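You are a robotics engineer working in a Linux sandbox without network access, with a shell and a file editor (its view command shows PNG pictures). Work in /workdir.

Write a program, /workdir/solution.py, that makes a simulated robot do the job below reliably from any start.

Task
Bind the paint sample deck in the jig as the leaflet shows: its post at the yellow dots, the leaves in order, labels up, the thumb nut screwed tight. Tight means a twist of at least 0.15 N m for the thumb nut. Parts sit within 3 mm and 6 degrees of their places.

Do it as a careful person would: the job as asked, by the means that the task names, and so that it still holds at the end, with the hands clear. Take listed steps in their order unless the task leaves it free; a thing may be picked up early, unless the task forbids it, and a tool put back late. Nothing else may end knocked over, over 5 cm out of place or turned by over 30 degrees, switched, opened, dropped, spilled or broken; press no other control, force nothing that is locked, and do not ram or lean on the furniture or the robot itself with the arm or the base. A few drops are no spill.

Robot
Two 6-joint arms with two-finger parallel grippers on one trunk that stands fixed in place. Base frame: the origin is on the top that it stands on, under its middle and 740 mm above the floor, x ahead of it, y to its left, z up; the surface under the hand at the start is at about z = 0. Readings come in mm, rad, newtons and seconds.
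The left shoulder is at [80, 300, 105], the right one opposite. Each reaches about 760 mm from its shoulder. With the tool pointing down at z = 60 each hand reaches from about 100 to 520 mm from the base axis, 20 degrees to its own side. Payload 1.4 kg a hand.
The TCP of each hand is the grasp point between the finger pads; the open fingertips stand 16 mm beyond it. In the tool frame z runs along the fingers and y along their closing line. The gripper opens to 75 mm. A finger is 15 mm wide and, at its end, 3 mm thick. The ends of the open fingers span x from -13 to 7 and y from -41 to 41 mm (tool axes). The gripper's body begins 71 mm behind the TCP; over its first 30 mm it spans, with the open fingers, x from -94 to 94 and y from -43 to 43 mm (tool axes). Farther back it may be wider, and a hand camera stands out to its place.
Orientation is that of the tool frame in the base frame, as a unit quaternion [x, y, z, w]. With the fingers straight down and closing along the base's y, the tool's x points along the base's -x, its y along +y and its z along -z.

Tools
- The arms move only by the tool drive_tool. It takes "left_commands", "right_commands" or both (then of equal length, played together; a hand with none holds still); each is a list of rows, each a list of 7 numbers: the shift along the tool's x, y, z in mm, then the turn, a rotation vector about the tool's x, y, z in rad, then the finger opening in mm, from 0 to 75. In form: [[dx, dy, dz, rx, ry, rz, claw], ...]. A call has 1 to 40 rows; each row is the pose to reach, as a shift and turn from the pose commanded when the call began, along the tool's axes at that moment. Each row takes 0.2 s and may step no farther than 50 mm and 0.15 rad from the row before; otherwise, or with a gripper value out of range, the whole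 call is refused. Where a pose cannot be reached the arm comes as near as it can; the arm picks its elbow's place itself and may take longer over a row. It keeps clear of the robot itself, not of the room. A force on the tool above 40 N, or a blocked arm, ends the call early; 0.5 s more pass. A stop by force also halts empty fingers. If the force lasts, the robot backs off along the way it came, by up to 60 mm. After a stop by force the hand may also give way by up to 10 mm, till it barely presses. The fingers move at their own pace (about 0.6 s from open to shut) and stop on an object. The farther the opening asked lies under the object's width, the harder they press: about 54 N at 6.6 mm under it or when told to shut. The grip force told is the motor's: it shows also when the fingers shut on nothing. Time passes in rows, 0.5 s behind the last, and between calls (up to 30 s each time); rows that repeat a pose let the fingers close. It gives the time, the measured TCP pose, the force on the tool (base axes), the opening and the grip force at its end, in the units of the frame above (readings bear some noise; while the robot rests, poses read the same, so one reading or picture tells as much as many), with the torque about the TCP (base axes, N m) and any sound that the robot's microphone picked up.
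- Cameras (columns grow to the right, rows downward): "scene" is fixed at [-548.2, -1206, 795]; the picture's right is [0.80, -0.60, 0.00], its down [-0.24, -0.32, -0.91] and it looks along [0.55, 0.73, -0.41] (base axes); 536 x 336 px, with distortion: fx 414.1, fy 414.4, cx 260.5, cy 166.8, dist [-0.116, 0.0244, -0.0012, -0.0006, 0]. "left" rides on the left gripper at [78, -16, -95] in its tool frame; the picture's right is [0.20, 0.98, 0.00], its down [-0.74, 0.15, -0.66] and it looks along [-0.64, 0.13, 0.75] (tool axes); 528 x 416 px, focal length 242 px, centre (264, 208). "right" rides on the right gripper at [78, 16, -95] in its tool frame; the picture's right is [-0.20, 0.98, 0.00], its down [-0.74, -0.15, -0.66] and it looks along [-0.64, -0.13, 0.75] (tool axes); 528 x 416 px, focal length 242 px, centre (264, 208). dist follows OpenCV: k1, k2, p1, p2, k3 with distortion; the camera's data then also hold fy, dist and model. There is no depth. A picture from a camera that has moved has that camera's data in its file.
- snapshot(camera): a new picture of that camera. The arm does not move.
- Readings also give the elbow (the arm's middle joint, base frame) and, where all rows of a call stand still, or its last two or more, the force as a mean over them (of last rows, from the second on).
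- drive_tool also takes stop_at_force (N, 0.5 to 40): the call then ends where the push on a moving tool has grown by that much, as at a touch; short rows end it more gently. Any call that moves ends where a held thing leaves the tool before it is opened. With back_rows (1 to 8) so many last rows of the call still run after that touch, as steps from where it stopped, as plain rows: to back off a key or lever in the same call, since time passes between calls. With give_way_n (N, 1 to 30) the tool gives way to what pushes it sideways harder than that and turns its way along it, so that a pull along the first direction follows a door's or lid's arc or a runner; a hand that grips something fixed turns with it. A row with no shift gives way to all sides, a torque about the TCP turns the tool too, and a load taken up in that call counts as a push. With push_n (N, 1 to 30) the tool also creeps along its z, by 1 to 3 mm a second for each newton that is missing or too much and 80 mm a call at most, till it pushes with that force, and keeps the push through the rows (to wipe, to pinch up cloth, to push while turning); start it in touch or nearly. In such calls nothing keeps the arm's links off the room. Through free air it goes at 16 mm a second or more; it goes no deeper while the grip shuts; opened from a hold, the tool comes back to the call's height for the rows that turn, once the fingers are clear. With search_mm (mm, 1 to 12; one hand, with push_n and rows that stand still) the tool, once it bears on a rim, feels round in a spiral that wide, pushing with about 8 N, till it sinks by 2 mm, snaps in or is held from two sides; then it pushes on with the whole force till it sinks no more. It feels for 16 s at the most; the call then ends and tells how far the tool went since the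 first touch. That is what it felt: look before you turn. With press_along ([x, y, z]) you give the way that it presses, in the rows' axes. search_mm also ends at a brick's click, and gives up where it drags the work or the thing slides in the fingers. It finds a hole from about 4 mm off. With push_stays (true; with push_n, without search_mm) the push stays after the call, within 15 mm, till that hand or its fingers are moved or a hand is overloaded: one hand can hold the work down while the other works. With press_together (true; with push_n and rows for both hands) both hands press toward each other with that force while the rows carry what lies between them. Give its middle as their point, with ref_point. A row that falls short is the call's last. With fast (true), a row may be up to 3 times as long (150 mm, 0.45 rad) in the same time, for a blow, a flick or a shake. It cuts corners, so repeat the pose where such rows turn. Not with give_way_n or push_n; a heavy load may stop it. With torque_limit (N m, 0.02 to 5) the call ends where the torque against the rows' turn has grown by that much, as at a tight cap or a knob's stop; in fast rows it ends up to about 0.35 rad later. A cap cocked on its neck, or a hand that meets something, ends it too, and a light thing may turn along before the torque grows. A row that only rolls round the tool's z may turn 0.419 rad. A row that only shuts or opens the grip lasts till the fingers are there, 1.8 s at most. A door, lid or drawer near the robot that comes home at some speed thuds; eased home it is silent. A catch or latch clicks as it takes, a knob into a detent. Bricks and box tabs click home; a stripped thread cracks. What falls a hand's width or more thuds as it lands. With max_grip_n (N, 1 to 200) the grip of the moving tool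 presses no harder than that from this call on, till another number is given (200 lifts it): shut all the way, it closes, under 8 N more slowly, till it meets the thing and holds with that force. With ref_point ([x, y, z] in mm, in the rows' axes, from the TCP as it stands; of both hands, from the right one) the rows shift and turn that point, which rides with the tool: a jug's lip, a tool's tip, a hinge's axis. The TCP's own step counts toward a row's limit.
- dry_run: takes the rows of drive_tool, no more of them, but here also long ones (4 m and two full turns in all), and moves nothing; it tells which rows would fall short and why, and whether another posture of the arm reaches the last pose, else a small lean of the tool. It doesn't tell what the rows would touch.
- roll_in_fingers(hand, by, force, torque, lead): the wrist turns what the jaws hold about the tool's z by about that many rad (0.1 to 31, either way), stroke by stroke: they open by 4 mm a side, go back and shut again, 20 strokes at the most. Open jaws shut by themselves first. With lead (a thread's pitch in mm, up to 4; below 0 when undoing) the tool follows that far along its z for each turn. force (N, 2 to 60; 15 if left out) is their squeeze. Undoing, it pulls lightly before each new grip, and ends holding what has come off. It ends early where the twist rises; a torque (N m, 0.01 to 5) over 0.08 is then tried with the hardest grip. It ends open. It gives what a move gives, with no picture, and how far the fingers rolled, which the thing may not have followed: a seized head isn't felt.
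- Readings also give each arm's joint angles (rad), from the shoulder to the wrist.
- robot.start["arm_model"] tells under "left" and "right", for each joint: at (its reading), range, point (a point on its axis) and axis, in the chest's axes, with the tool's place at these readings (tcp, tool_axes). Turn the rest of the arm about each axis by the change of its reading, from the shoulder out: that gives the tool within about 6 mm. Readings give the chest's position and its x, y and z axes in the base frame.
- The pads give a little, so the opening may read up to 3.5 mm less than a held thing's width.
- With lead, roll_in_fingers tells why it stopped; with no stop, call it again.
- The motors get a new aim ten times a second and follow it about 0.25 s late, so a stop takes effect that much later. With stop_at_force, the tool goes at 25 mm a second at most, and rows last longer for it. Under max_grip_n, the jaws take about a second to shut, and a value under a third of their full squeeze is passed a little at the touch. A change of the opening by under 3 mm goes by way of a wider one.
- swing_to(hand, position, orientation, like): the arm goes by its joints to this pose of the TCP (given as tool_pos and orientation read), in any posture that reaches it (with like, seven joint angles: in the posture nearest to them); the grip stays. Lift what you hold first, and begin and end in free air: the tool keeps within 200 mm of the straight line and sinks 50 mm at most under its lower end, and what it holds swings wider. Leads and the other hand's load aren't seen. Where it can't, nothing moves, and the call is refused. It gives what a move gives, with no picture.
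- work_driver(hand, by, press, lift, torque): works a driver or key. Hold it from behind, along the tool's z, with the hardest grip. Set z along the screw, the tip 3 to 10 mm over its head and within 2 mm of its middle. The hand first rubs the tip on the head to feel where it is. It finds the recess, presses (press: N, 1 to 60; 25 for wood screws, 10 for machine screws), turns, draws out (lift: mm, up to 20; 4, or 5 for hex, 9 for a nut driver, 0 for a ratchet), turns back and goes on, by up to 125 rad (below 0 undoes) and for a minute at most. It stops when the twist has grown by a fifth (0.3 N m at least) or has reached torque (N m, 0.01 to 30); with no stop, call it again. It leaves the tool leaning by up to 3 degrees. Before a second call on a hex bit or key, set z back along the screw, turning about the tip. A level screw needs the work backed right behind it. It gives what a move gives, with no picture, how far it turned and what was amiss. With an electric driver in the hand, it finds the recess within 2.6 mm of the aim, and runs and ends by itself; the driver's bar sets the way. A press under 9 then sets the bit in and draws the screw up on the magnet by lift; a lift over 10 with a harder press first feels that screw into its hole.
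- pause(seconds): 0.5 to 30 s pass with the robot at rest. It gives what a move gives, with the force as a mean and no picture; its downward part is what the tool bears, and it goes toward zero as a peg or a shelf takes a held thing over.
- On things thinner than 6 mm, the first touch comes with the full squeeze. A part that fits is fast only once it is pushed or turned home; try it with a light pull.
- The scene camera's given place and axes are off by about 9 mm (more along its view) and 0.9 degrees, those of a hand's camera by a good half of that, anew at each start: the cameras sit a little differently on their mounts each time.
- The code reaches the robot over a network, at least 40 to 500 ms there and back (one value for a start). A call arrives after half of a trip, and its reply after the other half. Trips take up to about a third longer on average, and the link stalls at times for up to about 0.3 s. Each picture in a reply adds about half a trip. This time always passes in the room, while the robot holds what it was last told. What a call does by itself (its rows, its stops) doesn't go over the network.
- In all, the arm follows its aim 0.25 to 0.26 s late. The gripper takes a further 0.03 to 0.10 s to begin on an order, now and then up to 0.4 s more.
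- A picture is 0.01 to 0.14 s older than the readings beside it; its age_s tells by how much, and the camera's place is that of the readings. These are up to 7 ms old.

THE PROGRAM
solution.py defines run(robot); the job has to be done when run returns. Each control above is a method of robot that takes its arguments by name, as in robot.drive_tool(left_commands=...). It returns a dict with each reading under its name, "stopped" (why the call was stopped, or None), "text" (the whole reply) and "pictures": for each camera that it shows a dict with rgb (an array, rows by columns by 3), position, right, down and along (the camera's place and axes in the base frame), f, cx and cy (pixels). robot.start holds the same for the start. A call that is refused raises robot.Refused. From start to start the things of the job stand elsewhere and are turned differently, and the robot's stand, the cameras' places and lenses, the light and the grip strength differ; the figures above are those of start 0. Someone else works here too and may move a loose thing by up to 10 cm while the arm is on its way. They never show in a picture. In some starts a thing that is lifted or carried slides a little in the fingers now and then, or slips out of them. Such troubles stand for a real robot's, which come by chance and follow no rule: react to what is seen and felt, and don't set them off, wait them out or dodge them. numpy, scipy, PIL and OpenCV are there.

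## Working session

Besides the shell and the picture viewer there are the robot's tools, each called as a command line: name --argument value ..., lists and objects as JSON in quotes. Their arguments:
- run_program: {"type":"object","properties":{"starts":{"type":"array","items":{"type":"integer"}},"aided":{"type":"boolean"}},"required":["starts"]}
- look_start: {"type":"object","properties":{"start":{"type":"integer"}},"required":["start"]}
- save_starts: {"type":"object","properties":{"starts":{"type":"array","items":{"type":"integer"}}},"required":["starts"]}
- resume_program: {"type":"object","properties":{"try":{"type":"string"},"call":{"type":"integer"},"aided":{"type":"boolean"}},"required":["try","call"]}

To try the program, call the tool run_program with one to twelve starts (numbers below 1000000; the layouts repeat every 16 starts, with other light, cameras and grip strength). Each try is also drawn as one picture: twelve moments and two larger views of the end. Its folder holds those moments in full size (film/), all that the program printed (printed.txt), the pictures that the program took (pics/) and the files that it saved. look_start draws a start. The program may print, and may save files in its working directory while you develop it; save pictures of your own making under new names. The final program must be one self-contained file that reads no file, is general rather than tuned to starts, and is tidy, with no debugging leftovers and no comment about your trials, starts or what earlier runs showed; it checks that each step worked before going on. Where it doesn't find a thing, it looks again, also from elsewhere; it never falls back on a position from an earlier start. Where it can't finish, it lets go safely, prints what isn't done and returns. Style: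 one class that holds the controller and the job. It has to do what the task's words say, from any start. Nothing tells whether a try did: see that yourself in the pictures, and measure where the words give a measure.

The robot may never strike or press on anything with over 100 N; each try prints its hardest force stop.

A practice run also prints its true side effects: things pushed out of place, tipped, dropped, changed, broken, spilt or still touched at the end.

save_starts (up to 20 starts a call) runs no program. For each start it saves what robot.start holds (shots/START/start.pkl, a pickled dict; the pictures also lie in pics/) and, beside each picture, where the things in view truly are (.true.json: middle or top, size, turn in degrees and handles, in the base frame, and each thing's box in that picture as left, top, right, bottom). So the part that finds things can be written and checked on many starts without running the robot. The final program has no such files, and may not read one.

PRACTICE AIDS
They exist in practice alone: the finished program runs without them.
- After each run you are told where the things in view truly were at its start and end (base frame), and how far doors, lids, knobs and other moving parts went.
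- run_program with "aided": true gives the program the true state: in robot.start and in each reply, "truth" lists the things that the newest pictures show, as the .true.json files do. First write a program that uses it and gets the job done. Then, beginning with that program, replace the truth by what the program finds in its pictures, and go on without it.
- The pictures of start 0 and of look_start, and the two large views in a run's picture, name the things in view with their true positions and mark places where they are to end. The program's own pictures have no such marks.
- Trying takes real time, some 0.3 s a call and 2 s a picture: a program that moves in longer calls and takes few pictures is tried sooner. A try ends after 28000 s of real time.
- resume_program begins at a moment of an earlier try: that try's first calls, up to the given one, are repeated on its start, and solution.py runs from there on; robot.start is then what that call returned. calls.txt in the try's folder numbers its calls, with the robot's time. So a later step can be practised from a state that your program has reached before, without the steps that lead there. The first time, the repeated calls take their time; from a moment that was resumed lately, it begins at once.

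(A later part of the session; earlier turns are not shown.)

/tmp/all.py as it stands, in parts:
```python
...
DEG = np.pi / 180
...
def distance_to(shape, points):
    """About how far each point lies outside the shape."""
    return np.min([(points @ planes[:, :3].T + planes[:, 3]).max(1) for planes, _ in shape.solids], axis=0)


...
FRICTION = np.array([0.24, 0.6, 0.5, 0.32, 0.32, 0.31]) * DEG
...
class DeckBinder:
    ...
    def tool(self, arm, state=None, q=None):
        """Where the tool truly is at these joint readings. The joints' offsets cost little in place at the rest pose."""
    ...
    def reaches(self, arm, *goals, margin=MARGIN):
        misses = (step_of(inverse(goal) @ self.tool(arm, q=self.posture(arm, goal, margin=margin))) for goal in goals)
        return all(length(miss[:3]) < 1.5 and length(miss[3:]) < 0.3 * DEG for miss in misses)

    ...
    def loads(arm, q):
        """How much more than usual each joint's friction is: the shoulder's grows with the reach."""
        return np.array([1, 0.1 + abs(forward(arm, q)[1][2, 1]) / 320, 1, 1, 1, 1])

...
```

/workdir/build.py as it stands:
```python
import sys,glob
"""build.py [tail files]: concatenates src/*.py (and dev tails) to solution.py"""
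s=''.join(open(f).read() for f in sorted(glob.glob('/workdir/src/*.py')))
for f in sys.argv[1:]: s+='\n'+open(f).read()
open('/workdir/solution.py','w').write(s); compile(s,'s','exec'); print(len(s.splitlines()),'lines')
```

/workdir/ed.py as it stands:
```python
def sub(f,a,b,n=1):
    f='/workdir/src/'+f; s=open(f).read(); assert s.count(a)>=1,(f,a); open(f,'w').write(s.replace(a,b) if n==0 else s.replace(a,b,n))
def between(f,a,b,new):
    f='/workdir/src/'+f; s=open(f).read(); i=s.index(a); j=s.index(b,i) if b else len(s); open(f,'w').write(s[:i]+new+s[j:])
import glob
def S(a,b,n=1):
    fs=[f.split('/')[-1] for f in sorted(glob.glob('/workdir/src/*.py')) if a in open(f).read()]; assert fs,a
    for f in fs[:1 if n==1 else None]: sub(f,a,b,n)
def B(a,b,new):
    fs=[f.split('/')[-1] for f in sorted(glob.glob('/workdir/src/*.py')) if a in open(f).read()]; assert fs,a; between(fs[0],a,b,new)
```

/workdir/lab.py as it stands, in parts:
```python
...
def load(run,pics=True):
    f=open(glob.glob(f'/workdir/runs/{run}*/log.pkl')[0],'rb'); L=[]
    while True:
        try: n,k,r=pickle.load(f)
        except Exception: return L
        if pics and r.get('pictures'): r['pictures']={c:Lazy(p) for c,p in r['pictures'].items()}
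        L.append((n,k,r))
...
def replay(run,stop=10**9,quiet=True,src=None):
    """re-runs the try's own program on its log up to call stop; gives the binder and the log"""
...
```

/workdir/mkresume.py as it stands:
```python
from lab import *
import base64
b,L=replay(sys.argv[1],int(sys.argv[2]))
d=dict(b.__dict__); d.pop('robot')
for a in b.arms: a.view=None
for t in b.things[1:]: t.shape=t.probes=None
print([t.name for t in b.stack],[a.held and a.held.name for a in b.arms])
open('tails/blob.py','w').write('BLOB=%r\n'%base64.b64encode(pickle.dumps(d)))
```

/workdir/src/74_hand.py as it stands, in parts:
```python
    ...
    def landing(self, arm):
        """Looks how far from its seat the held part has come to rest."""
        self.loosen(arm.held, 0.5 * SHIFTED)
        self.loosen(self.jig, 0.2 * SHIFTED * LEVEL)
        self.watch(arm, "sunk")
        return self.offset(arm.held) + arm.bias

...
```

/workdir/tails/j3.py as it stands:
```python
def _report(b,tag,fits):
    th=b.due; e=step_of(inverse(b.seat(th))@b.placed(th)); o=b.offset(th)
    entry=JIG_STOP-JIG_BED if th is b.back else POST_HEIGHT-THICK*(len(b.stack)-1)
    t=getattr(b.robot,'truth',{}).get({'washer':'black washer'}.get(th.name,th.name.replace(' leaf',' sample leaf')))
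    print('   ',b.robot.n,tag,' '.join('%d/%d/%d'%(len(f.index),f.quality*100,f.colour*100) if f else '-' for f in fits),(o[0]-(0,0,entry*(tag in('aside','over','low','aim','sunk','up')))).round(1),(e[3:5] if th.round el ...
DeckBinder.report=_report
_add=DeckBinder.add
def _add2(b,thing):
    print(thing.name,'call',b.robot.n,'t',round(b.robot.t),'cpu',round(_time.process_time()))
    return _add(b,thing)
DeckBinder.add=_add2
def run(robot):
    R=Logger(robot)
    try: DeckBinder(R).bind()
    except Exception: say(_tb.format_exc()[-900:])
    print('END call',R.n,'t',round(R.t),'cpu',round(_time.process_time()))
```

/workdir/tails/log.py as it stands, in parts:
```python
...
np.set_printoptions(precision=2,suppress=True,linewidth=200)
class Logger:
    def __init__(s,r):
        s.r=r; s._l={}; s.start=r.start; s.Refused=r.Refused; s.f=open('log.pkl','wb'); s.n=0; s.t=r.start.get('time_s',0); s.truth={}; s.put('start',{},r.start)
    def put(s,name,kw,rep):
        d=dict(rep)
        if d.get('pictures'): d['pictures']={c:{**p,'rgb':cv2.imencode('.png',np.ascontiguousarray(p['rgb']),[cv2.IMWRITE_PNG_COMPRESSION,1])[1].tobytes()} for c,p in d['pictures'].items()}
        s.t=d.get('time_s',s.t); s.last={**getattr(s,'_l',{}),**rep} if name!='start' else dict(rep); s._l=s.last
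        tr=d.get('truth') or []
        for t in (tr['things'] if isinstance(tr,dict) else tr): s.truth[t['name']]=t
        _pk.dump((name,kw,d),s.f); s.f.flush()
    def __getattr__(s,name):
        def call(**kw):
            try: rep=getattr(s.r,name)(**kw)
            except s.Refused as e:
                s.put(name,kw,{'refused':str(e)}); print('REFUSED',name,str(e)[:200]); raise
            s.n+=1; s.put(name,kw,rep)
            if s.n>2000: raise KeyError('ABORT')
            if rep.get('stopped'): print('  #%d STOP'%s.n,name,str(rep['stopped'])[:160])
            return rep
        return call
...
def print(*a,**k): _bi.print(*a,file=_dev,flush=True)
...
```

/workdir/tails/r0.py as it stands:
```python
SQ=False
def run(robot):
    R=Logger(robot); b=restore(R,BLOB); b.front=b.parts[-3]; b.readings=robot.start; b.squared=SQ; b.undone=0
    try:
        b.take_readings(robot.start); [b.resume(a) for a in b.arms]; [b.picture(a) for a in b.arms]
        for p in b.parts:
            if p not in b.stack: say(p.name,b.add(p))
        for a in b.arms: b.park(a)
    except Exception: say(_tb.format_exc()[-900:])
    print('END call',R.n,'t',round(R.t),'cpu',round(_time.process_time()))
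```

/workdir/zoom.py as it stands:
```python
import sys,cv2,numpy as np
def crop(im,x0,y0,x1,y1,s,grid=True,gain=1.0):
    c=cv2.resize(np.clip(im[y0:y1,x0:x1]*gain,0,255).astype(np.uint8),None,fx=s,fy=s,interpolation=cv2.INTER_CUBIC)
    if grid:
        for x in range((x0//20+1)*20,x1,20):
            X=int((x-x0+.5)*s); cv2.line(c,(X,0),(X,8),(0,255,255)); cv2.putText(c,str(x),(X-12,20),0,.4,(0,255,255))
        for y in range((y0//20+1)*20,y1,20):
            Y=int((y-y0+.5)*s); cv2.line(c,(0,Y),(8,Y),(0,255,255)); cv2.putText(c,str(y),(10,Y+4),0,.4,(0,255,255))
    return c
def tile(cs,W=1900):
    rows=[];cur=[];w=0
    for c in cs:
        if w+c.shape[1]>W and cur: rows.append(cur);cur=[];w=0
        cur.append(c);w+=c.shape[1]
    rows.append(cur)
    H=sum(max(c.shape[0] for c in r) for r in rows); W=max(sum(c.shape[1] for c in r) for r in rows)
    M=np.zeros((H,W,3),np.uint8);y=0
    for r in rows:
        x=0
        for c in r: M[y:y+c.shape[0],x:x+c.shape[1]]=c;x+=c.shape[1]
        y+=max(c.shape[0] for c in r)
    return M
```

```bash
cd /workdir && cut -c1-150 runs/048_start378/dev.txt; sed -n 1,40p lab.py
```

```text
thumb nut call 4 t 659 cpu 0
  tighten left 110.0 -110.0 0
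    6 above 68/94/92 285/83/52 - [-0.6 -0.7  1.1] [-0.7  0. ] [380.0, 50.0, 64.0] 44.0
    8 stroke 62/96/92 269/82/51 - [-5.6 -0.2  1.3] [-1.1  0.3] [380.0, 50.0, 64.0] 44.0
      gap -0.6 lift 4.6
  SQUARE (180, 0) [-82.17  -0.73  58.12] [67.8  -1.62 55.31]
    10 above 68/91/99 136/94/31 - [-5.6  0.4  0.7] [-1.1  0.7] [380.0, 50.0, 64.0] 44.0
      width 45.8
  tighten left 110.0 -110.0 0
    17 above 68/88/99 278/80/94 - [ 1.3 -0.3  0.4] [-0.1  0.1] [387.0, 49.0, 63.0] 44.0
    19 stroke 68/92/97 268/82/93 - [ 1.1 -0.4  0.6] [-0.2  0.3] [387.0, 49.0, 63.0] 44.0
      gap 0.4 lift 0.3
      width 23.4 twist -0.03 idle []
  #23 STOP drive_tool stopped in row 7 (left hand): the torque grew by the amount asked; the commanded pose is now the measured one
    29 stroke 68/95/94 259/85/92 - [0.1 0.4 0.5] [-0.5  0.3] [386.0, 50.0, 63.0] -137.0
      gap 0.3 lift 0.5
      width 23.2 twist 0.36 idle [0.06]
    36 stroke 69/97/97 264/81/93 - [ 0.3 -0.4  0.2] [-0.5  0.2] [387.0, 49.0, 63.0] -138.0
      gap -0.0 lift 0.4
thumb nut True
END call 38 t 719 cpu 4
import pickle,glob,json,sys,time
open('/tmp/all.py','w').write(''.join(open(_f).read() for _f in sorted(glob.glob('/workdir/src/*.py')))); exec(compile(open('/tmp/all.py').read(),'/tmp/all.py','exec'))
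from zoom import crop,tile
np.set_printoptions(precision=2,suppress=True,linewidth=200)
class Lazy(dict):
    def __getitem__(s,k):
        v=dict.__getitem__(s,k); return cv2.imdecode(np.frombuffer(v,np.uint8),1) if k=='rgb' else v
def load(run,pics=True):
    f=open(glob.glob(f'/workdir/runs/{run}*/log.pkl')[0],'rb'); L=[]
    while True:
        try: n,k,r=pickle.load(f)
        except Exception: return L
        if pics and r.get('pictures'): r['pictures']={c:Lazy(p) for c,p in r['pictures'].items()}
        L.append((n,k,r))
def binder(L): return DeckBinder(SimpleNamespace(start=L[0][2]))
def show(rgb,s=1,gamma=.8): return cv2.resize((255*(np.asarray(rgb)[::-1,::-1,::-1]/255)**gamma).astype(np.uint8),None,fx=s,fy=s,interpolation=cv2.INTER_CUBIC)
def overlay(v,items,s=2,gamma=.8,box=None):
    im=cv2.resize((255*(v.rgb[...,::-1]/255)**gamma).astype(np.uint8),None,fx=s,fy=s,interpolation=cv2.INTER_CUBIC)
    for it in items:
        sh,T=it[:2]
        if len(it)>2 and it[2] is not None: i,good=it[2].index,it[2].good
        else: i=visible_edges(v,sh,T); good=np.ones(len(i))*2
        for u,g in zip(project(v,carry(T,sh.point[i])),good): cv2.circle(im,tuple(((u+.5)*s*16-8).astype(int)),12,[(0,0,255),(0,255,0),(255,255,0)][int(g)],-1,cv2.LINE_AA,4)
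    im=im[::-1,::-1]
    if box is not None: im=im[max(0,int(box[1]*s)):int(box[3]*s),max(0,int(box[0]*s)):int(box[2]*s)]
    return im.copy()
def first(f):
    r=pickle.load(open(f+'/log.pkl','rb'))[2]
    for p in r['pictures'].values(): p['rgb']=cv2.imdecode(np.frombuffer(p['rgb'],np.uint8),1)
    return r
NAMES={'binding jig':'jig','black washer':'washer'}
def truth_of(L):
    T={}
    for n,k,r in L:
        tr=r.get('truth') or []
        for t in (tr['things'] if isinstance(tr,dict) else tr): T[NAMES.get(t['name'],t['name'].replace(' sample',''))]=t
    return T
def true_pose(t,name):
    x,y,z=t['centre']; h=(t['yaw']+90)*DEG
    if name=='jig': return flat(x,y,0,h)
```

```bash
cd /workdir && sed -i "s#glob.glob('/workdir/src/\*.py')#glob.glob(__import__('os').environ.get('SRC','/workdir/src')+'/*.py')#" lab.py && grep -n "def replay" -A32 lab.py && (SRC=/workdir/old/src_032 timeout 400 python3 mkresume.py 032_start383 435 2>&1 | tail -5)
```

```text
53:def replay(run,stop=10**9,quiet=True,src=None):
54-    """re-runs the try's own program on its log up to call stop; gives the binder and the log"""
55-    import io,contextlib,os
56-    L=load(run); code=open(src or glob.glob(f'/workdir/runs/{run}*/solution.py')[0]).read(); g={'__name__':'sol'}; exec(compile(code.replace("open('dev.txt','w')","__import__('sys').stdout" if not quiet else "open('/dev/null','w')"),'sol','exec'),g); R=Replay(L,stop); g['Logger']=lambda r:r; box=[]
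57-    init=g['DeckBinder'].__init__
58-    def grab(s,r): box.append(s); init(s,r)
59-    g['DeckBinder'].__init__=grab
60-    if 'restore' in g:
61-        rs=g['restore']
62-        def grab2(*a): box.append(rs(*a)); return box[-1]
63-        g['restore']=grab2
64-    with contextlib.redirect_stdout(io.StringIO() if quiet else sys.stdout):
65-        try: g['run'](R)
66-        except (Replay.End,SystemExit): pass
67-    return box[0],L
68-
69-def freeze(b):
70-    d=dict(b.__dict__); d.pop('robot'); d.pop('readings',None); keep=[(a,a.view) for a in b.arms]; sh=[(t,t.shape,t.probes) for t in b.things]
71-    for a in b.arms: a.view=None
72-    for t in b.things: t.shape=None
73-    s=pickle.dumps(d)
74-    for a,v in keep: a.view=v
75-    for t,x,p in sh: t.shape=x
76-    return s
77-def thaw(s):
78-    b=DeckBinder.__new__(DeckBinder); b.__dict__.update(pickle.loads(s))
79-    for t,(n,shape,probes) in zip(b.things,THINGS):
80-        t.shape=shape
81-        if t is not b.jig: t.probes=probes
82-    b.jig.shape=jig_shape(min(9,len(b.stack))); return b
83-_cache={}
84-def states(run):
85-    """binder states just before each snapshot of a run (cached), and its log"""
['back cover', 'purple leaf', 'blue leaf', 'teal leaf', 'green leaf', 'yellow leaf', 'orange leaf', 'red leaf', 'front cover', 'washer'] [None, None]
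```

```bash
cd /workdir && python3 build.py tails/log.py tails/j3.py tails/blob.py tails/r0.py; timeout 100 python3 - <<'EOF'
from lab import *
L=load('032_start383',False)
for c in range(432,456):
    for t in L[c][2].get('truth') or []:
        if t['name']=='thumb nut': print(c,L[c][0],t['centre'],t['yaw'],t.get('tilt'))
EOF
```

```text
1613 lines
432 snapshot [156.0, -284.0, 36.0] -147.0 34
433 drive_tool [309.0, -63.0, 7.0] -51.0 180
434 swing_to [309.0, -63.0, 7.0] -51.0 180
435 swing_to [309.0, -63.0, 7.0] -51.0 180
436 drive_tool [309.0, -63.0, 7.0] -51.0 180
437 snapshot [309.0, -63.0, 7.0] -51.0 180
438 dry_run [309.0, -63.0, 7.0] -51.0 180
439 drive_tool [309.0, -63.0, 7.0] -51.0 180
440 snapshot [309.0, -63.0, 7.0] -51.0 180
441 drive_tool [309.0, -63.0, 7.0] -51.0 180
442 snapshot [309.0, -63.0, 7.0] -51.0 180
443 dry_run [309.0, -63.0, 7.0] -51.0 180
444 drive_tool [309.0, -63.0, 7.0] -51.0 180
445 snapshot [309.0, -63.0, 7.0] -51.0 180
446 drive_tool [309.0, -63.0, 7.0] -51.0 180
447 snapshot [309.0, -63.0, 7.0] -51.0 180
448 drive_tool [309.0, -63.0, 7.0] -51.0 180
449 drive_tool [309.0, -63.0, 7.0] -51.0 180
450 drive_tool [309.0, -63.0, 7.0] -51.0 180
451 drive_tool [312.0, -61.0, 7.0] -52.0 180
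452 drive_tool [311.0, -61.0, 34.0] -52.0 180
453 snapshot [311.0, -61.0, 34.0] -52.0 180
454 drive_tool [285.0, 70.0, 91.0] -56.0 179
455 snapshot [285.0, 70.0, 91.0] -56.0 179
```

resume_program --try "032_start383" --call 435 --aided true

```text
start 383: the program ran to its end; ended at 2189 s after 1226 calls; force stops 0; side effects: none; picture: runs/049_start383/film.png
truly, at the start (base frame, mm): binding jig middle [280.0, 50.0, 31.0], turned -90.0 degrees; back cover middle [109.0, -143.0, 23.0], turned 131.0 degrees; purple sample leaf middle [281.0, 307.0, 20.0], turned -94.0 degrees; blue sample leaf middle [335.0, -213.0, 20.0], turned -180.0 degrees; teal sample leaf middle [290.0, 443.0, 20.0], turned -94.0 degrees; green sample leaf middle [273.0, 172.0, 20.0], turned -94.0 degrees; yellow sample leaf middle [471.0, -213.0, 20.0], turned -180.0 degrees; orange sample leaf middle [286.0, 375.0, 20.0], turned -94.0 degrees; red sample leaf middle [277.0, 239.0, 20.0], turned -94.0 degrees; front cover middle [267.0, -213.0, 20.0], turned -180.0 degrees; thumb nut middle [156.0, -284.0, 10.0], turned -141.0 degrees; cover board middle [335.0, -213.0, 12.0], turned -180.0 degrees; leaf board middle [281.0, 307.0, 9.0], turned -94.0 degrees; blue printed t-shirt middle [365.0, -437.0, 37.0], its own corners (two of the hem, then the upper outer ends) [[285.0, -445.0, 6.0], [358.0, -429.0, 5.0], [411.0, -537.0, 5.0], [309.0, -367.0, 5.0]], the middle of its top edge [457.0, -461.0, 6.0], 20% lying open; sample deck leaflet middle [506.0, 159.0, 133.0], turned -87.0 degrees; shirt tub middle [370.0, -450.0, 45.0], turned -90.0 degrees
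truly, at the end (base frame, mm): binding jig middle [229.0, 69.0, 31.0], turned -89.0 degrees; back cover middle [229.0, 69.0, 46.0], turned -89.0 degrees; purple sample leaf middle [229.0, 69.0, 31.0], turned -89.0 degrees; blue sample leaf middle [229.0, 69.0, 34.0], turned -89.0 degrees; teal sample leaf middle [230.0, 70.0, 37.0], turned -89.0 degrees; green sample leaf middle [229.0, 70.0, 40.0], turned -89.0 degrees; yellow sample leaf middle [230.0, 70.0, 43.0], turned -89.0 degrees; orange sample leaf middle [228.0, 69.0, 46.0], turned -89.0 degrees; red sample leaf middle [229.0, 69.0, 49.0], turned -89.0 degrees; front cover middle [230.0, 69.0, 52.0], turned -89.0 degrees; black washer middle [287.0, 69.0, 55.0], turned 173.0 degrees; thumb nut middle [259.0, -39.0, 7.0], turned 76.0 degrees; leaf board middle [281.0, 307.0, 9.0], turned -94.0 degrees; blue printed t-shirt middle [365.0, -437.0, 37.0], its own corners (two of the hem, then the upper outer ends) [[285.0, -445.0, 6.0], [358.0, -429.0, 5.0], [411.0, -537.0, 5.0], [309.0, -367.0, 5.0]], the middle of its top edge [457.0, -461.0, 6.0], 20% lying open; shirt tub middle [370.0, -450.0, 45.0], turned -90.0 degrees; cover board middle [383.0, -143.0, 12.0], turned -175.0 degrees
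thumb nut False
```

```bash
cd /workdir && cut -c1-150 runs/049_start383/dev.txt | head -120
```

```text
thumb nut call 4 t 656 cpu 1
  plan right -79 135 [309.5  -64.02  -2.55] 179 [-4.  0. -2.] 19.0
  dry (row 15: joint 6 at its end (1 is at the shoulder); short by 4.0 mm and 2.635 rad; another
  plan right 164 145 [307.13 -62.43  -0.49] 176 [ 2. -2. -2.] 19.0
    26 lifted 35/88/100 150/76/88 13/84/100 [  23.5 -131.1  -16.9] [152.6 -92.7] [310.0, -60.0, 34.0] -50.0
  grip [ 2.7 -1.  -2.1 -0.3  1.2 -0.3] 24.6 in hand [ 1.9 -0.  -2.8  0.   2.4 -0.3] 0.89
  stage [256.38 -44.7   12.55] -127.60374673072147
  plan right 52 80 [272.41 -22.88  11.94] 90 [ 3. -4. -7.] 19.0
    43 lifted 35/100/52 116/93/97 - [ -23.5 -103.   -21.2] [ -4.1 100.5] [267.0, -28.0, 36.0] 143.0
  grip [-1.   1.  -8.1 -0.4 -1.9 -0.2] 23.5 in hand [ 0.2  0.3 -0.8 -0.3 -1.7 -0.3] 1.0
    45 aside 35/100/57 146/79/66 - [ -1.6 -61.5  15.7] [0.9 0.9] [285.0, 9.0, 87.0] 116.0
    47 over 35/94/58 76/86/100 22/90/100 [ 6.1  0.5 17.8] [ 0.6 -0.7] [292.0, 70.0, 90.0] 122.0
    56 aim 35/100/54 - 20/75/100 [ 4.   0.1 20.3] [ 0.1 -2.8] [290.0, 70.0, 92.0] 122.0
        miss [5.7 1.4]
    65 aim 35/97/50 - - [ 1.4  1.5 18.8] [ 0.9 -2.1] [288.0, 71.0, 92.0] 123.0
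        miss [3.3 2.9]
    74 aim 35/94/50 - - [ 1.6  1.6 17.2] [ 0.1 -1.6] [288.0, 72.0, 90.0] 123.0
        miss [3.5 3. ]
    76 sunk 35/97/47 - - [ 6.2  3.9 17.5] [ 4.3 -0.6] [294.0, 72.0, 91.0] 123.0
  FELT [ 0.06 -5.19 -2.5 ]
    78 up 35/94/54 - - [ 5.   2.9 20.3] [ 3.6 -0.9] [292.0, 72.0, 92.0] 123.0
    87 aim 35/100/53 90/76/99 20/75/100 [ 2.8  5.4 14.2] [1.8 1.4] [289.0, 75.0, 86.0] 124.0
        miss [ 2.1 -0.3]
    96 aim 35/97/51 86/84/100 - [ 0.1  6.1 15. ] [1.7 0.9] [286.0, 75.0, 87.0] 125.0
        miss [-0.9  0.1]
    105 aim 35/94/44 81/85/100 - [ 1.2  6.2 16.4] [ 1.2 -0.1] [287.0, 75.0, 88.0] 124.0
        miss [0.2 0.3]
    107 sunk 35/100/47 82/86/100 20/90/100 [ 5.9  6.7 16.9] [4.5 0.7] [292.0, 76.0, 89.0] 124.0
  MISS [ 0.11 -7.9  -3.75]
    109 up 35/97/48 79/84/100 - [ 4.3  5.2 17.8] [2.8 0.2] [290.0, 75.0, 89.0] 124.0
    118 aim 35/100/48 - 18/72/100 [ 2.  11.4 16.3] [-2.4 -1.7] [288.0, 81.0, 88.0] 124.0
        miss [0.6 2.4]
    127 aim 35/97/47 - 18/77/100 [ 3.3 11.6 16.7] [-0.9 -1.4] [289.0, 81.0, 89.0] 124.0
        miss [1.8 2.5]
    136 aim 35/100/39 - - [ 1.4 11.5 14.8] [-1.5 -0.6] [286.0, 82.0, 87.0] 125.0
        miss [0.  2.5]
    138 sunk 35/97/46 - 17/88/100 [ 2.5 13.2 15.3] [ 0.2 -0.1] [289.0, 83.0, 87.0] 125.0
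  MISS [ 0.24 -9.74 -4.58]
    140 up 35/100/40 83/80/100 19/73/100 [ 2.4 12.9 14.9] [-0.8 -0.1] [288.0, 82.0, 86.0] 125.0
    149 aim 35/100/45 - 17/82/100 [ 2.1 12.1 16.4] [-0.8 -1.2] [288.0, 81.0, 88.0] 125.0
        miss [2.7 1.5]
    158 aim 35/97/44 - 17/94/100 [ 3.8 12.1 15.5] [-1.5 -1.3] [289.0, 82.0, 88.0] 124.0
        miss [4.4 1.4]
    167 aim 35/100/40 - 20/85/100 [ 1.4 12.7 14.5] [-1.6 -0.4] [287.0, 83.0, 86.0] 125.0
        miss [2.1 2.1]
    169 sunk 35/97/45 - 17/88/100 [ 2.7 13.2 14.5] [-0.8  0. ] [289.0, 83.0, 86.0] 125.0
  MISS [  0.34 -11.15  -5.21]
    171 up 35/94/42 83/84/100 19/84/100 [ 2.5 13.8 13.9] [-1.2  0.1] [288.0, 84.0, 85.0] 125.0
    180 aim 35/97/49 - 19/78/100 [ 3.6 13.  14.7] [-2.3 -0.8] [289.0, 83.0, 87.0] 124.0
        miss [3.3 2.5]
    189 aim 35/100/49 - 18/72/100 [ 3.6 12.8 15.6] [-1.5 -1.3] [290.0, 83.0, 88.0] 124.0
        miss [3.2 2.3]
    198 aim 35/97/53 83/73/100 17/76/100 [ 2.  13.6 13.3] [-2.5 -0.3] [288.0, 84.0, 86.0] 124.0
        miss [1.7 3.2]
    200 sunk 35/97/47 85/82/100 17/76/100 [ 4.3 14.7 13.2] [-1.3  0.3] [290.0, 84.0, 85.0] 124.0
  MISS [  0.41 -12.29  -5.71]
    202 up 35/94/46 87/80/100 - [ 3.7 14.8 13.2] [-1.4  0.3] [289.0, 84.0, 85.0] 124.0
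  stage [255.11 -45.83  17.66] -127.60374673072145
Trouble: the thumb nut won't go over the post.
   at 206
  plan right 102 10 [261.06 -32.93  14.67] 0 [  1.   0. -11.] 19.0
    220 lifted 42/100/93 92/100/99 - [ -42.7 -121.8  -34.5] [0.4 4.7] [244.0, -51.0, 29.0] 95.0
  grip [ 5.2  8.3 -1.9 -2.1  1.8 -0.2] 24.8 in hand [ 3.3  0.1 -0.9 -1.2  0.5 -0.8] 1.0
    222 aside 42/100/79 329/79/97 - [-6.1 -4.4 12. ] [0.1 2.9] [280.0, 67.0, 84.0] 114.0
    224 over 42/100/71 321/82/97 - [-5.6 -4.7 -0.4] [0.1 3.1] [280.0, 67.0, 72.0] 114.0
    233 aim 42/97/69 321/78/98 - [-3.7 -5.7  3.9] [-0.3  2.8] [282.0, 66.0, 76.0] 113.0
        miss [-2.1 -3. ]
    242 aim 42/97/71 322/80/97 - [-4.4 -4.5  0.3] [-1.3  3. ] [281.0, 67.0, 72.0] 113.0
        miss [-2.6 -1.6]
    251 aim 42/100/73 321/81/97 - [-4.8 -5.9  0.1] [-0.7  2.3] [281.0, 65.0, 72.0] 113.0
        miss [-3. -3.]
    253 sunk 42/100/74 321/81/98 - [-4.9 -6.7  0.4] [-0.8  2.9] [281.0, 65.0, 72.0] 113.0
  FELT [-0.33  0.7  -0.82]
    255 up 42/100/84 321/78/98 - [ -9.  -13.5   2.4] [-0.8  4.6] [277.0, 58.0, 74.0] 114.0
    264 aim 42/100/73 321/83/97 - [-1.9 -2.9  0.2] [-0.8  0.7] [283.0, 69.0, 72.0] 112.0
        miss [-2.4 -2.4]
    273 aim 42/97/72 323/81/98 - [-2.7 -4.   2.3] [-0.3  3.3] [283.0, 68.0, 74.0] 112.0
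        miss [-3.3 -3.7]
    282 aim 42/100/69 323/81/98 - [-2.7 -2.8  4.6] [-0.3  3.1] [283.0, 69.0, 76.0] 112.0
        miss [-3.4 -2.7]
    284 sunk 42/97/86 323/84/97 - [-4.4 -6.2  1. ] [-0.4  4.9] [281.0, 66.0, 72.0] 113.0
  MISS [-0.45  0.94 -1.11]
    286 up 42/100/88 323/78/98 - [ -8.8 -10.5   3.6] [-0.4  5.9] [277.0, 61.0, 75.0] 114.0
    295 aim 42/100/68 322/84/98 - [-1.5 -1.7  4.1] [-0.3  2.4] [284.0, 70.0, 75.0] 112.0
        miss [-2.7 -2. ]
    304 aim 42/97/65 321/82/97 - [-1.6 -3.2  2. ] [-0.6  2.2] [284.0, 69.0, 73.0] 112.0
        miss [-2.7 -3.3]
    313 aim 42/100/68 321/84/98 - [-1.2 -3.2  3. ] [-0.9  1.4] [284.0, 69.0, 74.0] 112.0
        miss [-2.4 -3.4]
    315 sunk 42/100/71 321/81/97 - [-3.6 -6.9  1.1] [-1.1  2.9] [282.0, 65.0, 72.0] 113.0
  MISS [-0.5   1.04 -1.24]
    317 up 42/100/85 310/78/98 - [ -8.7 -12.    6.6] [-1.1  4. ] [277.0, 60.0, 77.0] 113.0
    326 aim 42/97/77 321/80/97 - [-3.2 -4.3  1.5] [-0.5  0.7] [282.0, 67.0, 73.0] 112.0
        miss [-2.6 -3.3]
    335 aim 42/97/78 321/80/98 - [-4.2 -4.2  3.4] [-0.3  2.4] [281.0, 68.0, 74.0] 112.0
        miss [-3.7 -3.4]
    344 aim 42/100/70 321/81/98 - [-2.8 -4.5  3.6] [-0.7  1.6] [283.0, 67.0, 75.0] 112.0
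        miss [-2.3 -3.7]
    346 sunk 42/100/87 321/78/98 - [ -6.4 -10.1  -0.8] [-0.9  4. ] [279.0, 62.0, 70.0] 112.0
    351 done - 160/76/88 12/100/100 [-12.3  -3.3   4.9] [-2.9  1. ] [269.0, 74.0, 61.0] -75.0
Trouble: the thumb nut isn't to be seen in the jig.
   at 351
  dry (row 8: the arm would meet the other arm; short by 25.0 mm and 0.14 rad; no clear posture 
  plan right 155 10 [268.93  75.29  65.68] 20 [ -1.   1. -11.] 19.0
    371 lifted 43/93/97 293/81/95 31/77/100 [-22.7 -12.2  23.6] [-7.6 -9.3] [261.0, 58.0, 85.0] -80.0
  grip [-1.7  4.5  0.9 -1.   0.1 -0.7] 24.1 in hand [-1.3  0.3  2.2  0.1  1.  -1. ] 0.93
    373 aside 43/97/91 314/81/96 - [ -8.9 -12.6  21.9] [-2.9  1. ] [276.0, 58.0, 93.0] -103.0
    375 over 43/97/91 329/82/97 - [-2.4 -1.7  7.4] [-1.1  0.1] [283.0, 69.0, 78.0] -104.0
    384 aim 43/95/92 317/80/96 - [-3.6 -5.2  2.5] [-1.8  0. ] [281.0, 65.0, 74.0] -104.0
        miss [-1.9 -2.4]
    393 aim 43/93/94 316/80/96 - [-4.4 -6.8  3.1] [-2.2  0.6] [281.0, 64.0, 74.0] -104.0
        miss [-2.8 -4.1]
    402 aim 43/95/91 315/81/95 - [-4.4 -6.4  2.2] [-1.7  0.4] [281.0, 64.0, 73.0] -104.0
        miss [-2.8 -3.6]
    404 sunk 43/97/84 307/81/96 - [ -6.7 -10.4   1.1] [-2.8  0.8] [279.0, 60.0, 72.0] -103.0
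  FELT [-0.89  1.12 -1.53]
    406 up 43/95/82 306/81/95 - [-11.4 -16.3   7.1] [-3.6  1.3] [274.0, 54.0, 78.0] -102.0
    415 aim 43/90/90 323/80/97 - [-3.1 -5.2  7.5] [-1.1 -0.3] [282.0, 65.0, 78.0] -104.0
        miss [-4.4 -4.8]
    424 aim 43/97/90 330/79/97 - [-0.2 -2.6  6.5] [-1.3  0.1] [285.0, 68.0, 77.0] -104.0
```

```bash
cd /workdir && cut -c1-150 runs/049_start383/dev.txt | grep -v "aim\|miss\| up \|sunk" | sed -n 45,140p; timeout 300 python3 - <<'EOF'
from lab import *
for c in (20,45,76,140,204,222,253,346):
    b,L=replay('049_start383',c); a=b.arms[1]
    print(c,'band',(a.band/DEG).round(1).tolist(),'q',(a.q/DEG).round(0),'lag',(a.lag/DEG).round(1))
print(a.low/DEG,a.high/DEG)
EOF
```

```text
   at 534
  plan right 98 10 [253.98 -43.87  15.43] 0 [ -1.  -0. -11.] 19.0
    548 lifted 40/100/96 107/93/96 - [ -42.9 -125.9  -27.9] [-4.3 -0.5] [244.0, -57.0, 35.0] 170.0
  grip [ 2.8  4.3 -1.1 -0.6  0.6 -0.5] 23.5 in hand [ 1.8  0.3 -0.1 -0.3 -0.1 -1. ] 1.0
    550 aside 40/97/98 329/82/96 - [-9.5 -9.2 26.6] [-2.1 -0.2] [276.0, 60.0, 98.0] -160.0
    552 over 40/92/84 332/84/97 - [-5.3 -1.7  8.3] [-0.7  0. ] [280.0, 68.0, 80.0] -161.0
  FELT [-0.29  0.43 -0.55]
  MISS [-0.56  0.83 -1.05]
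  MISS [-0.55  0.82 -1.04]
  MISS [-0.63  0.93 -1.18]
  MISS [-0.72  1.06 -1.35]
  stage [259.32 -40.85  16.99] -127.60374673072145
Trouble: the thumb nut won't go over the post.
   at 711
  plan right 98 5 [257.86 -40.75  15.03] 0 [ -0.  -0. -11.] 19.0
    725 lifted 40/97/98 90/95/98 - [ -39.7 -124.3  -28.3] [-3.7 -3. ] [247.0, -55.0, 34.0] 124.0
  grip [ 1.9  2.5 -0.  -0.5  0.4 -0.8] 23.5 in hand [ 2.6  0.1  0.  -0.9 -0.1 -0.8] 0.98
  #726 STOP drive_tool stopped in row 9 (right hand): the held thing left the tool; the commanded pose is now the measured one
Trouble: the thumb nut slipped out of the fingers.
   at 728
  plan right 111 170 [348.14 -39.17  -5.33] 178 [-1.  1. -1.] 19.0
    747 lifted 44/88/79 - - [  44.  -123.9  -12.7] [151.4  96.2] [330.0, -54.0, 38.0] 43.0
  grip [ 3.1  5.6 -2.2 -0.8  0.7 -1.5] 23.5 in hand [ 2.6  0.3 -2.4 -1.   1.5 -1.6] 0.89
  stage [257.15 -42.46  13.36] -127.60374673072145
  dry (row 6: the arm would meet the other arm; short by 17.0 mm and 0.035 rad; another posture 
  plan left 49 80 [267.63 -26.15   9.59] 90 [-4.  3. -7.] 19.0
  plan right -58 140 [268.94 -24.32   0.2 ] 179 [ 3. -2. -2.] 19.0
  width 0.0 [ 18.48  -4.08 -18.73   0.4    0.52  -0.08]
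Trouble: the thumb nut didn't come between the fingers.
   at 770
  plan right 89 150 [270.93 -22.89  -4.77] 180 [-1. -2. -2.] 19.0
    785 lifted 37/97/66 193/84/81 - [ -28.3 -105.9  -19.3] [170.9 -45.9] [258.0, -37.0, 31.0] -16.0
  grip [ 1.8  4.4 -3.  -0.9  1.1  0.2] 23.5 in hand [ 0.5  0.3 -2.2 -1.   1.1 -0.4] 0.97
  stage [269.41 -44.2   12.52] 152.39625326927853
  dry (row 14: joint 4 at its end (1 is at the shoulder); short by 11.0 mm and 5.637 rad; anothe
  plan right 153 65 [253.27 -37.23  25.17] 90 [-3. -4. -5.] 19.0
  dry (row 10: the arm would meet the other arm; short by 38.0 mm and 0.244 rad; no clear postur
  plan left -176 65 [260.91 -40.99  12.89] 92 [ 1. -4. -8.] 19.0
    808 lifted 32/87/40 151/76/96 - [ -13.8 -110.9  -17.9] [ 71.7 -62.8] [267.0, -42.0, 41.0] -85.0
  grip [ 3.   1.6 -4.5 -0.4  0.9 -0.5] 23.5 in hand [ 3.   1.6 -3.9  0.2  3.1 -1.5] 0.88
    811 aside 34/82/23 76/88/89 31/80/100 [ -1.2 -33.7  18.6] [ 0.4 -0.2] [281.0, 37.0, 90.0] 118.0
    813 over 31/70/35 19/78/68 - [-2.9 -1.4  8.3] [1.7 1.4] [281.0, 69.0, 80.0] 121.0
  FELT [2.48 0.62 0.22]
  MISS [3.64 0.89 0.33]
  MISS [5.02 1.19 0.45]
  MISS [4.76 1.13 0.43]
  MISS [5.13 1.21 0.46]
  stage [253.1  -41.35  16.24] -159.53666318056653
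Trouble: the thumb nut won't go over the post.
   at 869
  dry (row 8: the arm would meet the other arm; short by 33.0 mm and 0.175 rad; no clear posture
  plan right 105 10 [261.92 -39.57  20.67] 0 [  1.   0. -11.] 19.0
    885 lifted 44/100/96 120/90/95 - [ -53.9 -122.4  -27.4] [0.4 4.2] [233.0, -53.0, 35.0] 145.0
  grip [ 3.5  6.8 -6.6 -1.2  1.1 -0.3] 24.1 in hand [ 7.9 -0.6 -8.2 -2.1  1.1 -0.3] 1.0
    887 aside 43/93/88 290/82/95 - [-6.3 -6.6 12. ] [-0.9  2.8] [279.0, 63.0, 84.0] 147.0
    889 over 43/97/97 303/74/97 - [-2.8 -0.2  4.1] [-0.2  1.2] [282.0, 70.0, 76.0] 147.0
  FELT [ 0.37 -1.55  1.77]
  MISS [ 0.12 -0.41  0.52]
  MISS [-0.01  0.14 -0.11]
  MISS [ 0.06 -0.14  0.22]
  MISS [-0.02  0.17 -0.14]
  stage [254.93 -47.51  23.65] -127.60374673072143
Trouble: the thumb nut won't go over the post.
   at 1048
  plan right 64 10 [256.81 -42.09  15.99] 0 [  1.   0. -11.] 19.0
    1062 lifted 41/97/97 254/81/99 - [ -39.7 -124.2  -29.4] [-1.   3.1] [247.0, -54.0, 34.0] 90.0
  grip [ 2.9  1.4 -0.9 -0.2  0.5 -0.7] 23.5 in hand [ 3.1  0.4 -0.4  0.   0.2 -0.9] 0.98
    1064 aside 41/97/93 331/80/97 - [-7.2 -9.9 22.9] [-0.8  2.5] [278.0, 60.0, 95.0] 153.0
    1066 over 41/90/84 326/80/96 - [-4.2 -2.1  8.1] [-0.2  0.7] [281.0, 68.0, 80.0] 153.0
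  FELT [-0.07  0.1  -0.13]
  MISS [-0.45  0.64 -0.8 ]
  MISS [-0.62  0.89 -1.12]
  MISS [-0.8   1.15 -1.45]
  MISS [-0.89  1.29 -1.63]
  stage [259.14 -41.12  18.29] -127.60374673072147
Trouble: the thumb nut won't go over the post.
   at 1225
thumb nut False
END call 1226 t 2189 cpu 76
20 band [[-0.2, -0.5, -0.4, -0.9, -0.2, -0.1], [0.2, 1.0, 0.4, 0.1, 0.3, 0.3]] q [  64.   15.  123.   38.  119. -102.] lag [ 0.3 -0.8  0.   0.   0.7  0. ]
45 band [[-0.2, -0.4, -0.4, -1.1, -0.3, -0.1], [0.3, 1.0, 0.7, 0.1, 0.6, 0.3]] q [ 29.   5. 145. -39.  24. -17.] lag [  8.2  12.2 -11.3  -2.1   2.2   1.4]
76 band [[-0.2, -0.4, -0.4, -1.1, 0.0, -2.3], [0.8, 2.7, 1.9, 1.4, 0.9, 0.3]] q [ 36.  17. 132. -42.  24. -11.] lag [ 0.3 -1.8  0.7  0.2  0.5 -1.1]
140 band [[-0.1, 0.1, -0.4, -0.5, 0.1, -2.9], [1.0, 1.7, 1.5, 1.9, 1.0, -0.3]] q [ 38.  17. 130. -34.  25. -19.] lag [ 0.4  2.   1.8  0.4  0.5 -1.4]
204 band [[-0.1, 0.6, -0.4, 0.1, -0.3, -1.8], [0.9, 1.5, 1.5, 3.2, 0.2, -0.5]] q [ 50.  -7. 144.   2.  86.  -2.] lag [-0.4  1.5  1.9  0.3  0.7 -0.2]
222 band [[-0.2, 0.4, -0.4, -0.1, -0.3, -1.8], [0.9, 1.5, 1.5, 3.2, 0.2, -0.6]] q [ 59.  42.  52.  87.  78. -65.] lag [-0.6 -1.   4.4 -4.2  0.3  0.9]
253 band [[-0.1, -0.3, -0.1, 0.4, -0.4, -1.8], [0.9, 1.3, 1.2, 3.2, 0.3, -0.2]] q [ 59.  41.  57.  84.  79. -65.] lag [ 0.4 -1.7  0.6  1.8 -0.  -1. ]
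346 band [[0.0, -0.5, -0.1, 0.2, -0.2, -1.8], [0.9, 0.2, 1.2, 3.2, 0.4, -0.1]] q [ 59.  41.  58.  83.  80. -64.] lag [ -3.6  -2.    5.1  -3.   15.6 129.9]
[-148.  -88.   25.  -88.    2. -118.] [173. 118. 175.  88. 178. 118.]
```

View /workdir/runs/049_start383/film.png

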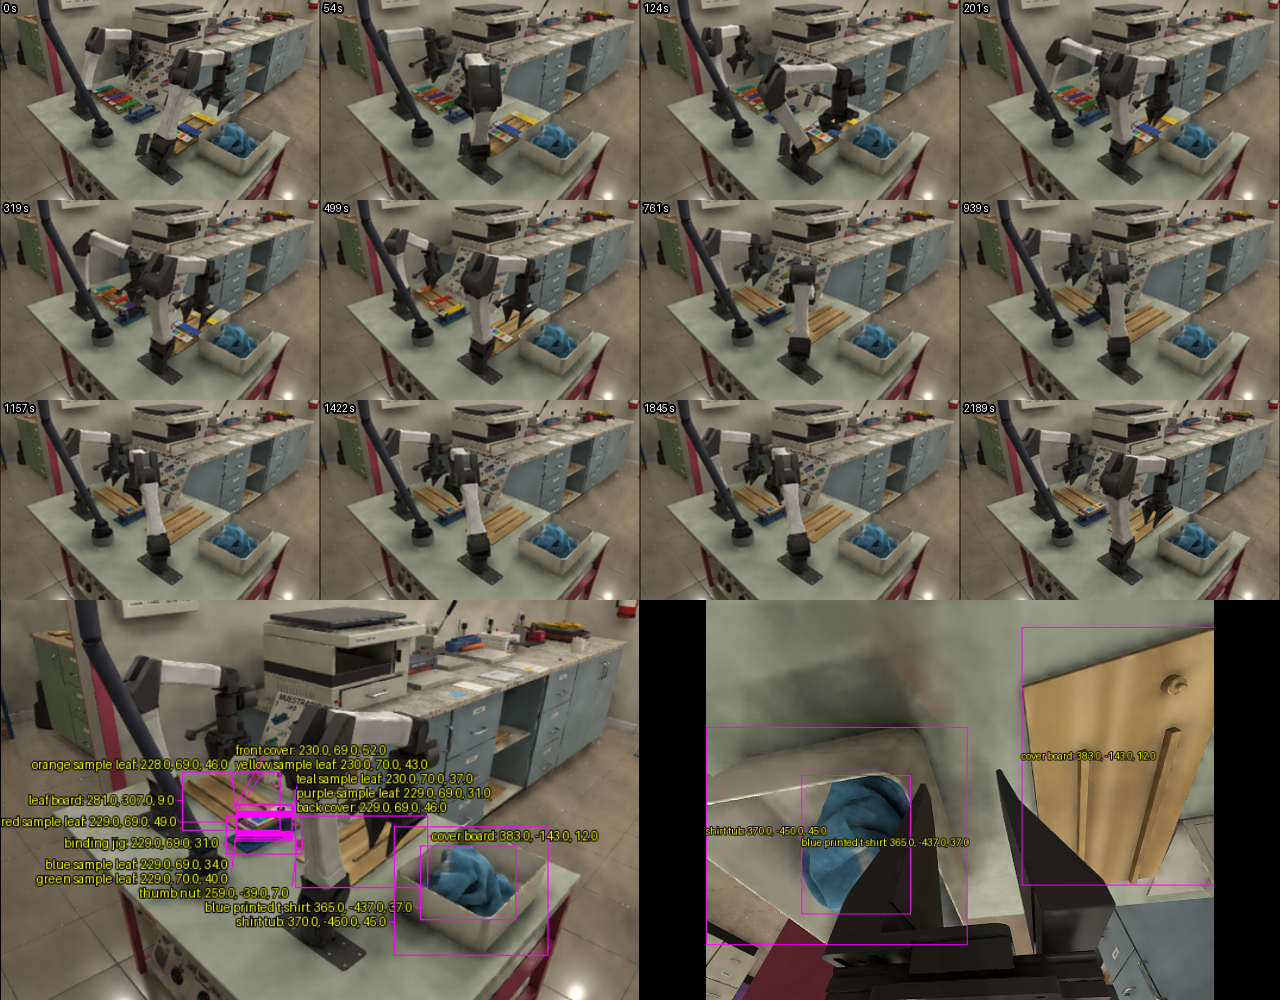

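```bash
cd /workdir && python3 - <<'EOF'
from ed import *
S('''                arm.band[row] += 0.3 * asked * np.clip(arm.lag / self.loads(arm, q) - arm.band[row], -FRICTION, FRICTION)
''','''                arm.band[row] += 0.3 * asked * np.clip(arm.lag / self.loads(arm, q) - arm.band[row], -FRICTION, FRICTION)
            arm.band = np.clip(arm.band, BAND - 2 * FRICTION, BAND + 2 * FRICTION)
''')
S("SCATTER = ","BAND = np.array([-FRICTION, FRICTION])\nSCATTER = ")
S("band=np.array([-FRICTION, FRICTION]),","band=BAND.copy(),")
S('''                print(f"Trouble: {trouble}.")
''','''                print(f"Trouble: {trouble}.")
                for arm in self.arms:  # a blocked arm seems to have more friction than it has
                    arm.band = (arm.band + BAND) / 2
''')
S('''        return distance_to(self.jig.shape, hand).min() > 0 and self.reaches(
''','''        return tool[2, 2] < -0.75 and distance_to(self.jig.shape, hand).min() > 0 and self.reaches(
''')
S('''            height = self.landing(arm)[0, 2]
            if aim is not feeler and height < entry - 0.6 * depth:
''','''            x, y, height = self.landing(arm)[0]
            if aim is not feeler and height < entry - 0.6 * depth and np.hypot(x, y) < 4.5:
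''')
EOF
grep -h " sunk " runs/03[12]_*/dev.txt | sed 's/.*sunk [^[]*\[/[/' | awk -F'[][]' '{split($2,a," "); if (a[3]<-4) {d=sqrt(a[1]^2+a[2]^2); h[int(d)]++}} END{for(i=0;i<12;i++) print i,h[i]}' | tr '\n' ';'
sed -i 's/if s.n>2000:/if s.n>CAP:/; s/^class Logger:/CAP=1500\nclass Logger:/' tails/log.py; sed -i 's/^SQ=False/SQ=False; CAP=330/' tails/r0.py; python3 build.py tails/log.py tails/j3.py tails/blob.py tails/r0.py
```

```text
0 41;1 33;2 ;3 ;4 ;5 ;6 ;7 ;8 ;9 ;10 ;11 ;1618 lines
```

resume_program --try "032_start383" --call 435 --aided true

```text
start 383: the program ran to its end; ended at 1034 s after 199 calls; force stops 0; side effects: none; picture: runs/050_start383/film.png
truly, at the start (base frame, mm): binding jig middle [280.0, 50.0, 31.0], turned -90.0 degrees; back cover middle [109.0, -143.0, 23.0], turned 131.0 degrees; purple sample leaf middle [281.0, 307.0, 20.0], turned -94.0 degrees; blue sample leaf middle [335.0, -213.0, 20.0], turned -180.0 degrees; teal sample leaf middle [290.0, 443.0, 20.0], turned -94.0 degrees; green sample leaf middle [273.0, 172.0, 20.0], turned -94.0 degrees; yellow sample leaf middle [471.0, -213.0, 20.0], turned -180.0 degrees; orange sample leaf middle [286.0, 375.0, 20.0], turned -94.0 degrees; red sample leaf middle [277.0, 239.0, 20.0], turned -94.0 degrees; front cover middle [267.0, -213.0, 20.0], turned -180.0 degrees; thumb nut middle [156.0, -284.0, 10.0], turned -141.0 degrees; cover board middle [335.0, -213.0, 12.0], turned -180.0 degrees; leaf board middle [281.0, 307.0, 9.0], turned -94.0 degrees; blue printed t-shirt middle [365.0, -437.0, 37.0], its own corners (two of the hem, then the upper outer ends) [[285.0, -445.0, 6.0], [358.0, -429.0, 5.0], [411.0, -537.0, 5.0], [309.0, -367.0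, 5.0]], the middle of its top edge [457.0, -461.0, 6.0], 20% lying open; sample deck leaflet middle [506.0, 159.0, 133.0], turned -87.0 degrees; shirt tub middle [370.0, -450.0, 45.0], turned -90.0 degrees
truly, at the end (base frame, mm): binding jig middle [229.0, 69.0, 31.0], turned -89.0 degrees; back cover middle [229.0, 69.0, 45.0], turned -90.0 degrees; purple sample leaf middle [229.0, 69.0, 31.0], turned -90.0 degrees; blue sample leaf middle [228.0, 69.0, 34.0], turned -90.0 degrees; teal sample leaf middle [229.0, 69.0, 37.0], turned -90.0 degrees; green sample leaf middle [229.0, 69.0, 40.0], turned -90.0 degrees; yellow sample leaf middle [229.0, 69.0, 43.0], turned -90.0 degrees; orange sample leaf middle [228.0, 69.0, 46.0], turned -90.0 degrees; red sample leaf middle [229.0, 69.0, 49.0], turned -90.0 degrees; front cover middle [228.0, 69.0, 52.0], turned -90.0 degrees; black washer middle [285.0, 69.0, 55.0], turned 166.0 degrees; thumb nut middle [286.0, 69.0, 63.0], turned 68.0 degrees; leaf board middle [281.0, 307.0, 9.0], turned -94.0 degrees; cover board middle [335.0, -214.0, 12.0], turned -180.0 degrees; blue printed t-shirt middle [365.0, -437.0, 37.0], its own corners (two of the hem, then the upper outer ends) [[285.0, -445.0, 6.0], [358.0, -429.0, 5.0], [411.0, -537.0, 5.0], [309.0, -367.0, 5.0]], the middle of its top edge [457.0, -461.0, 6.0], 20% lying open; shirt tub middle [370.0, -450.0, 45.0], turned -90.0 degrees
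thumb nut True
```

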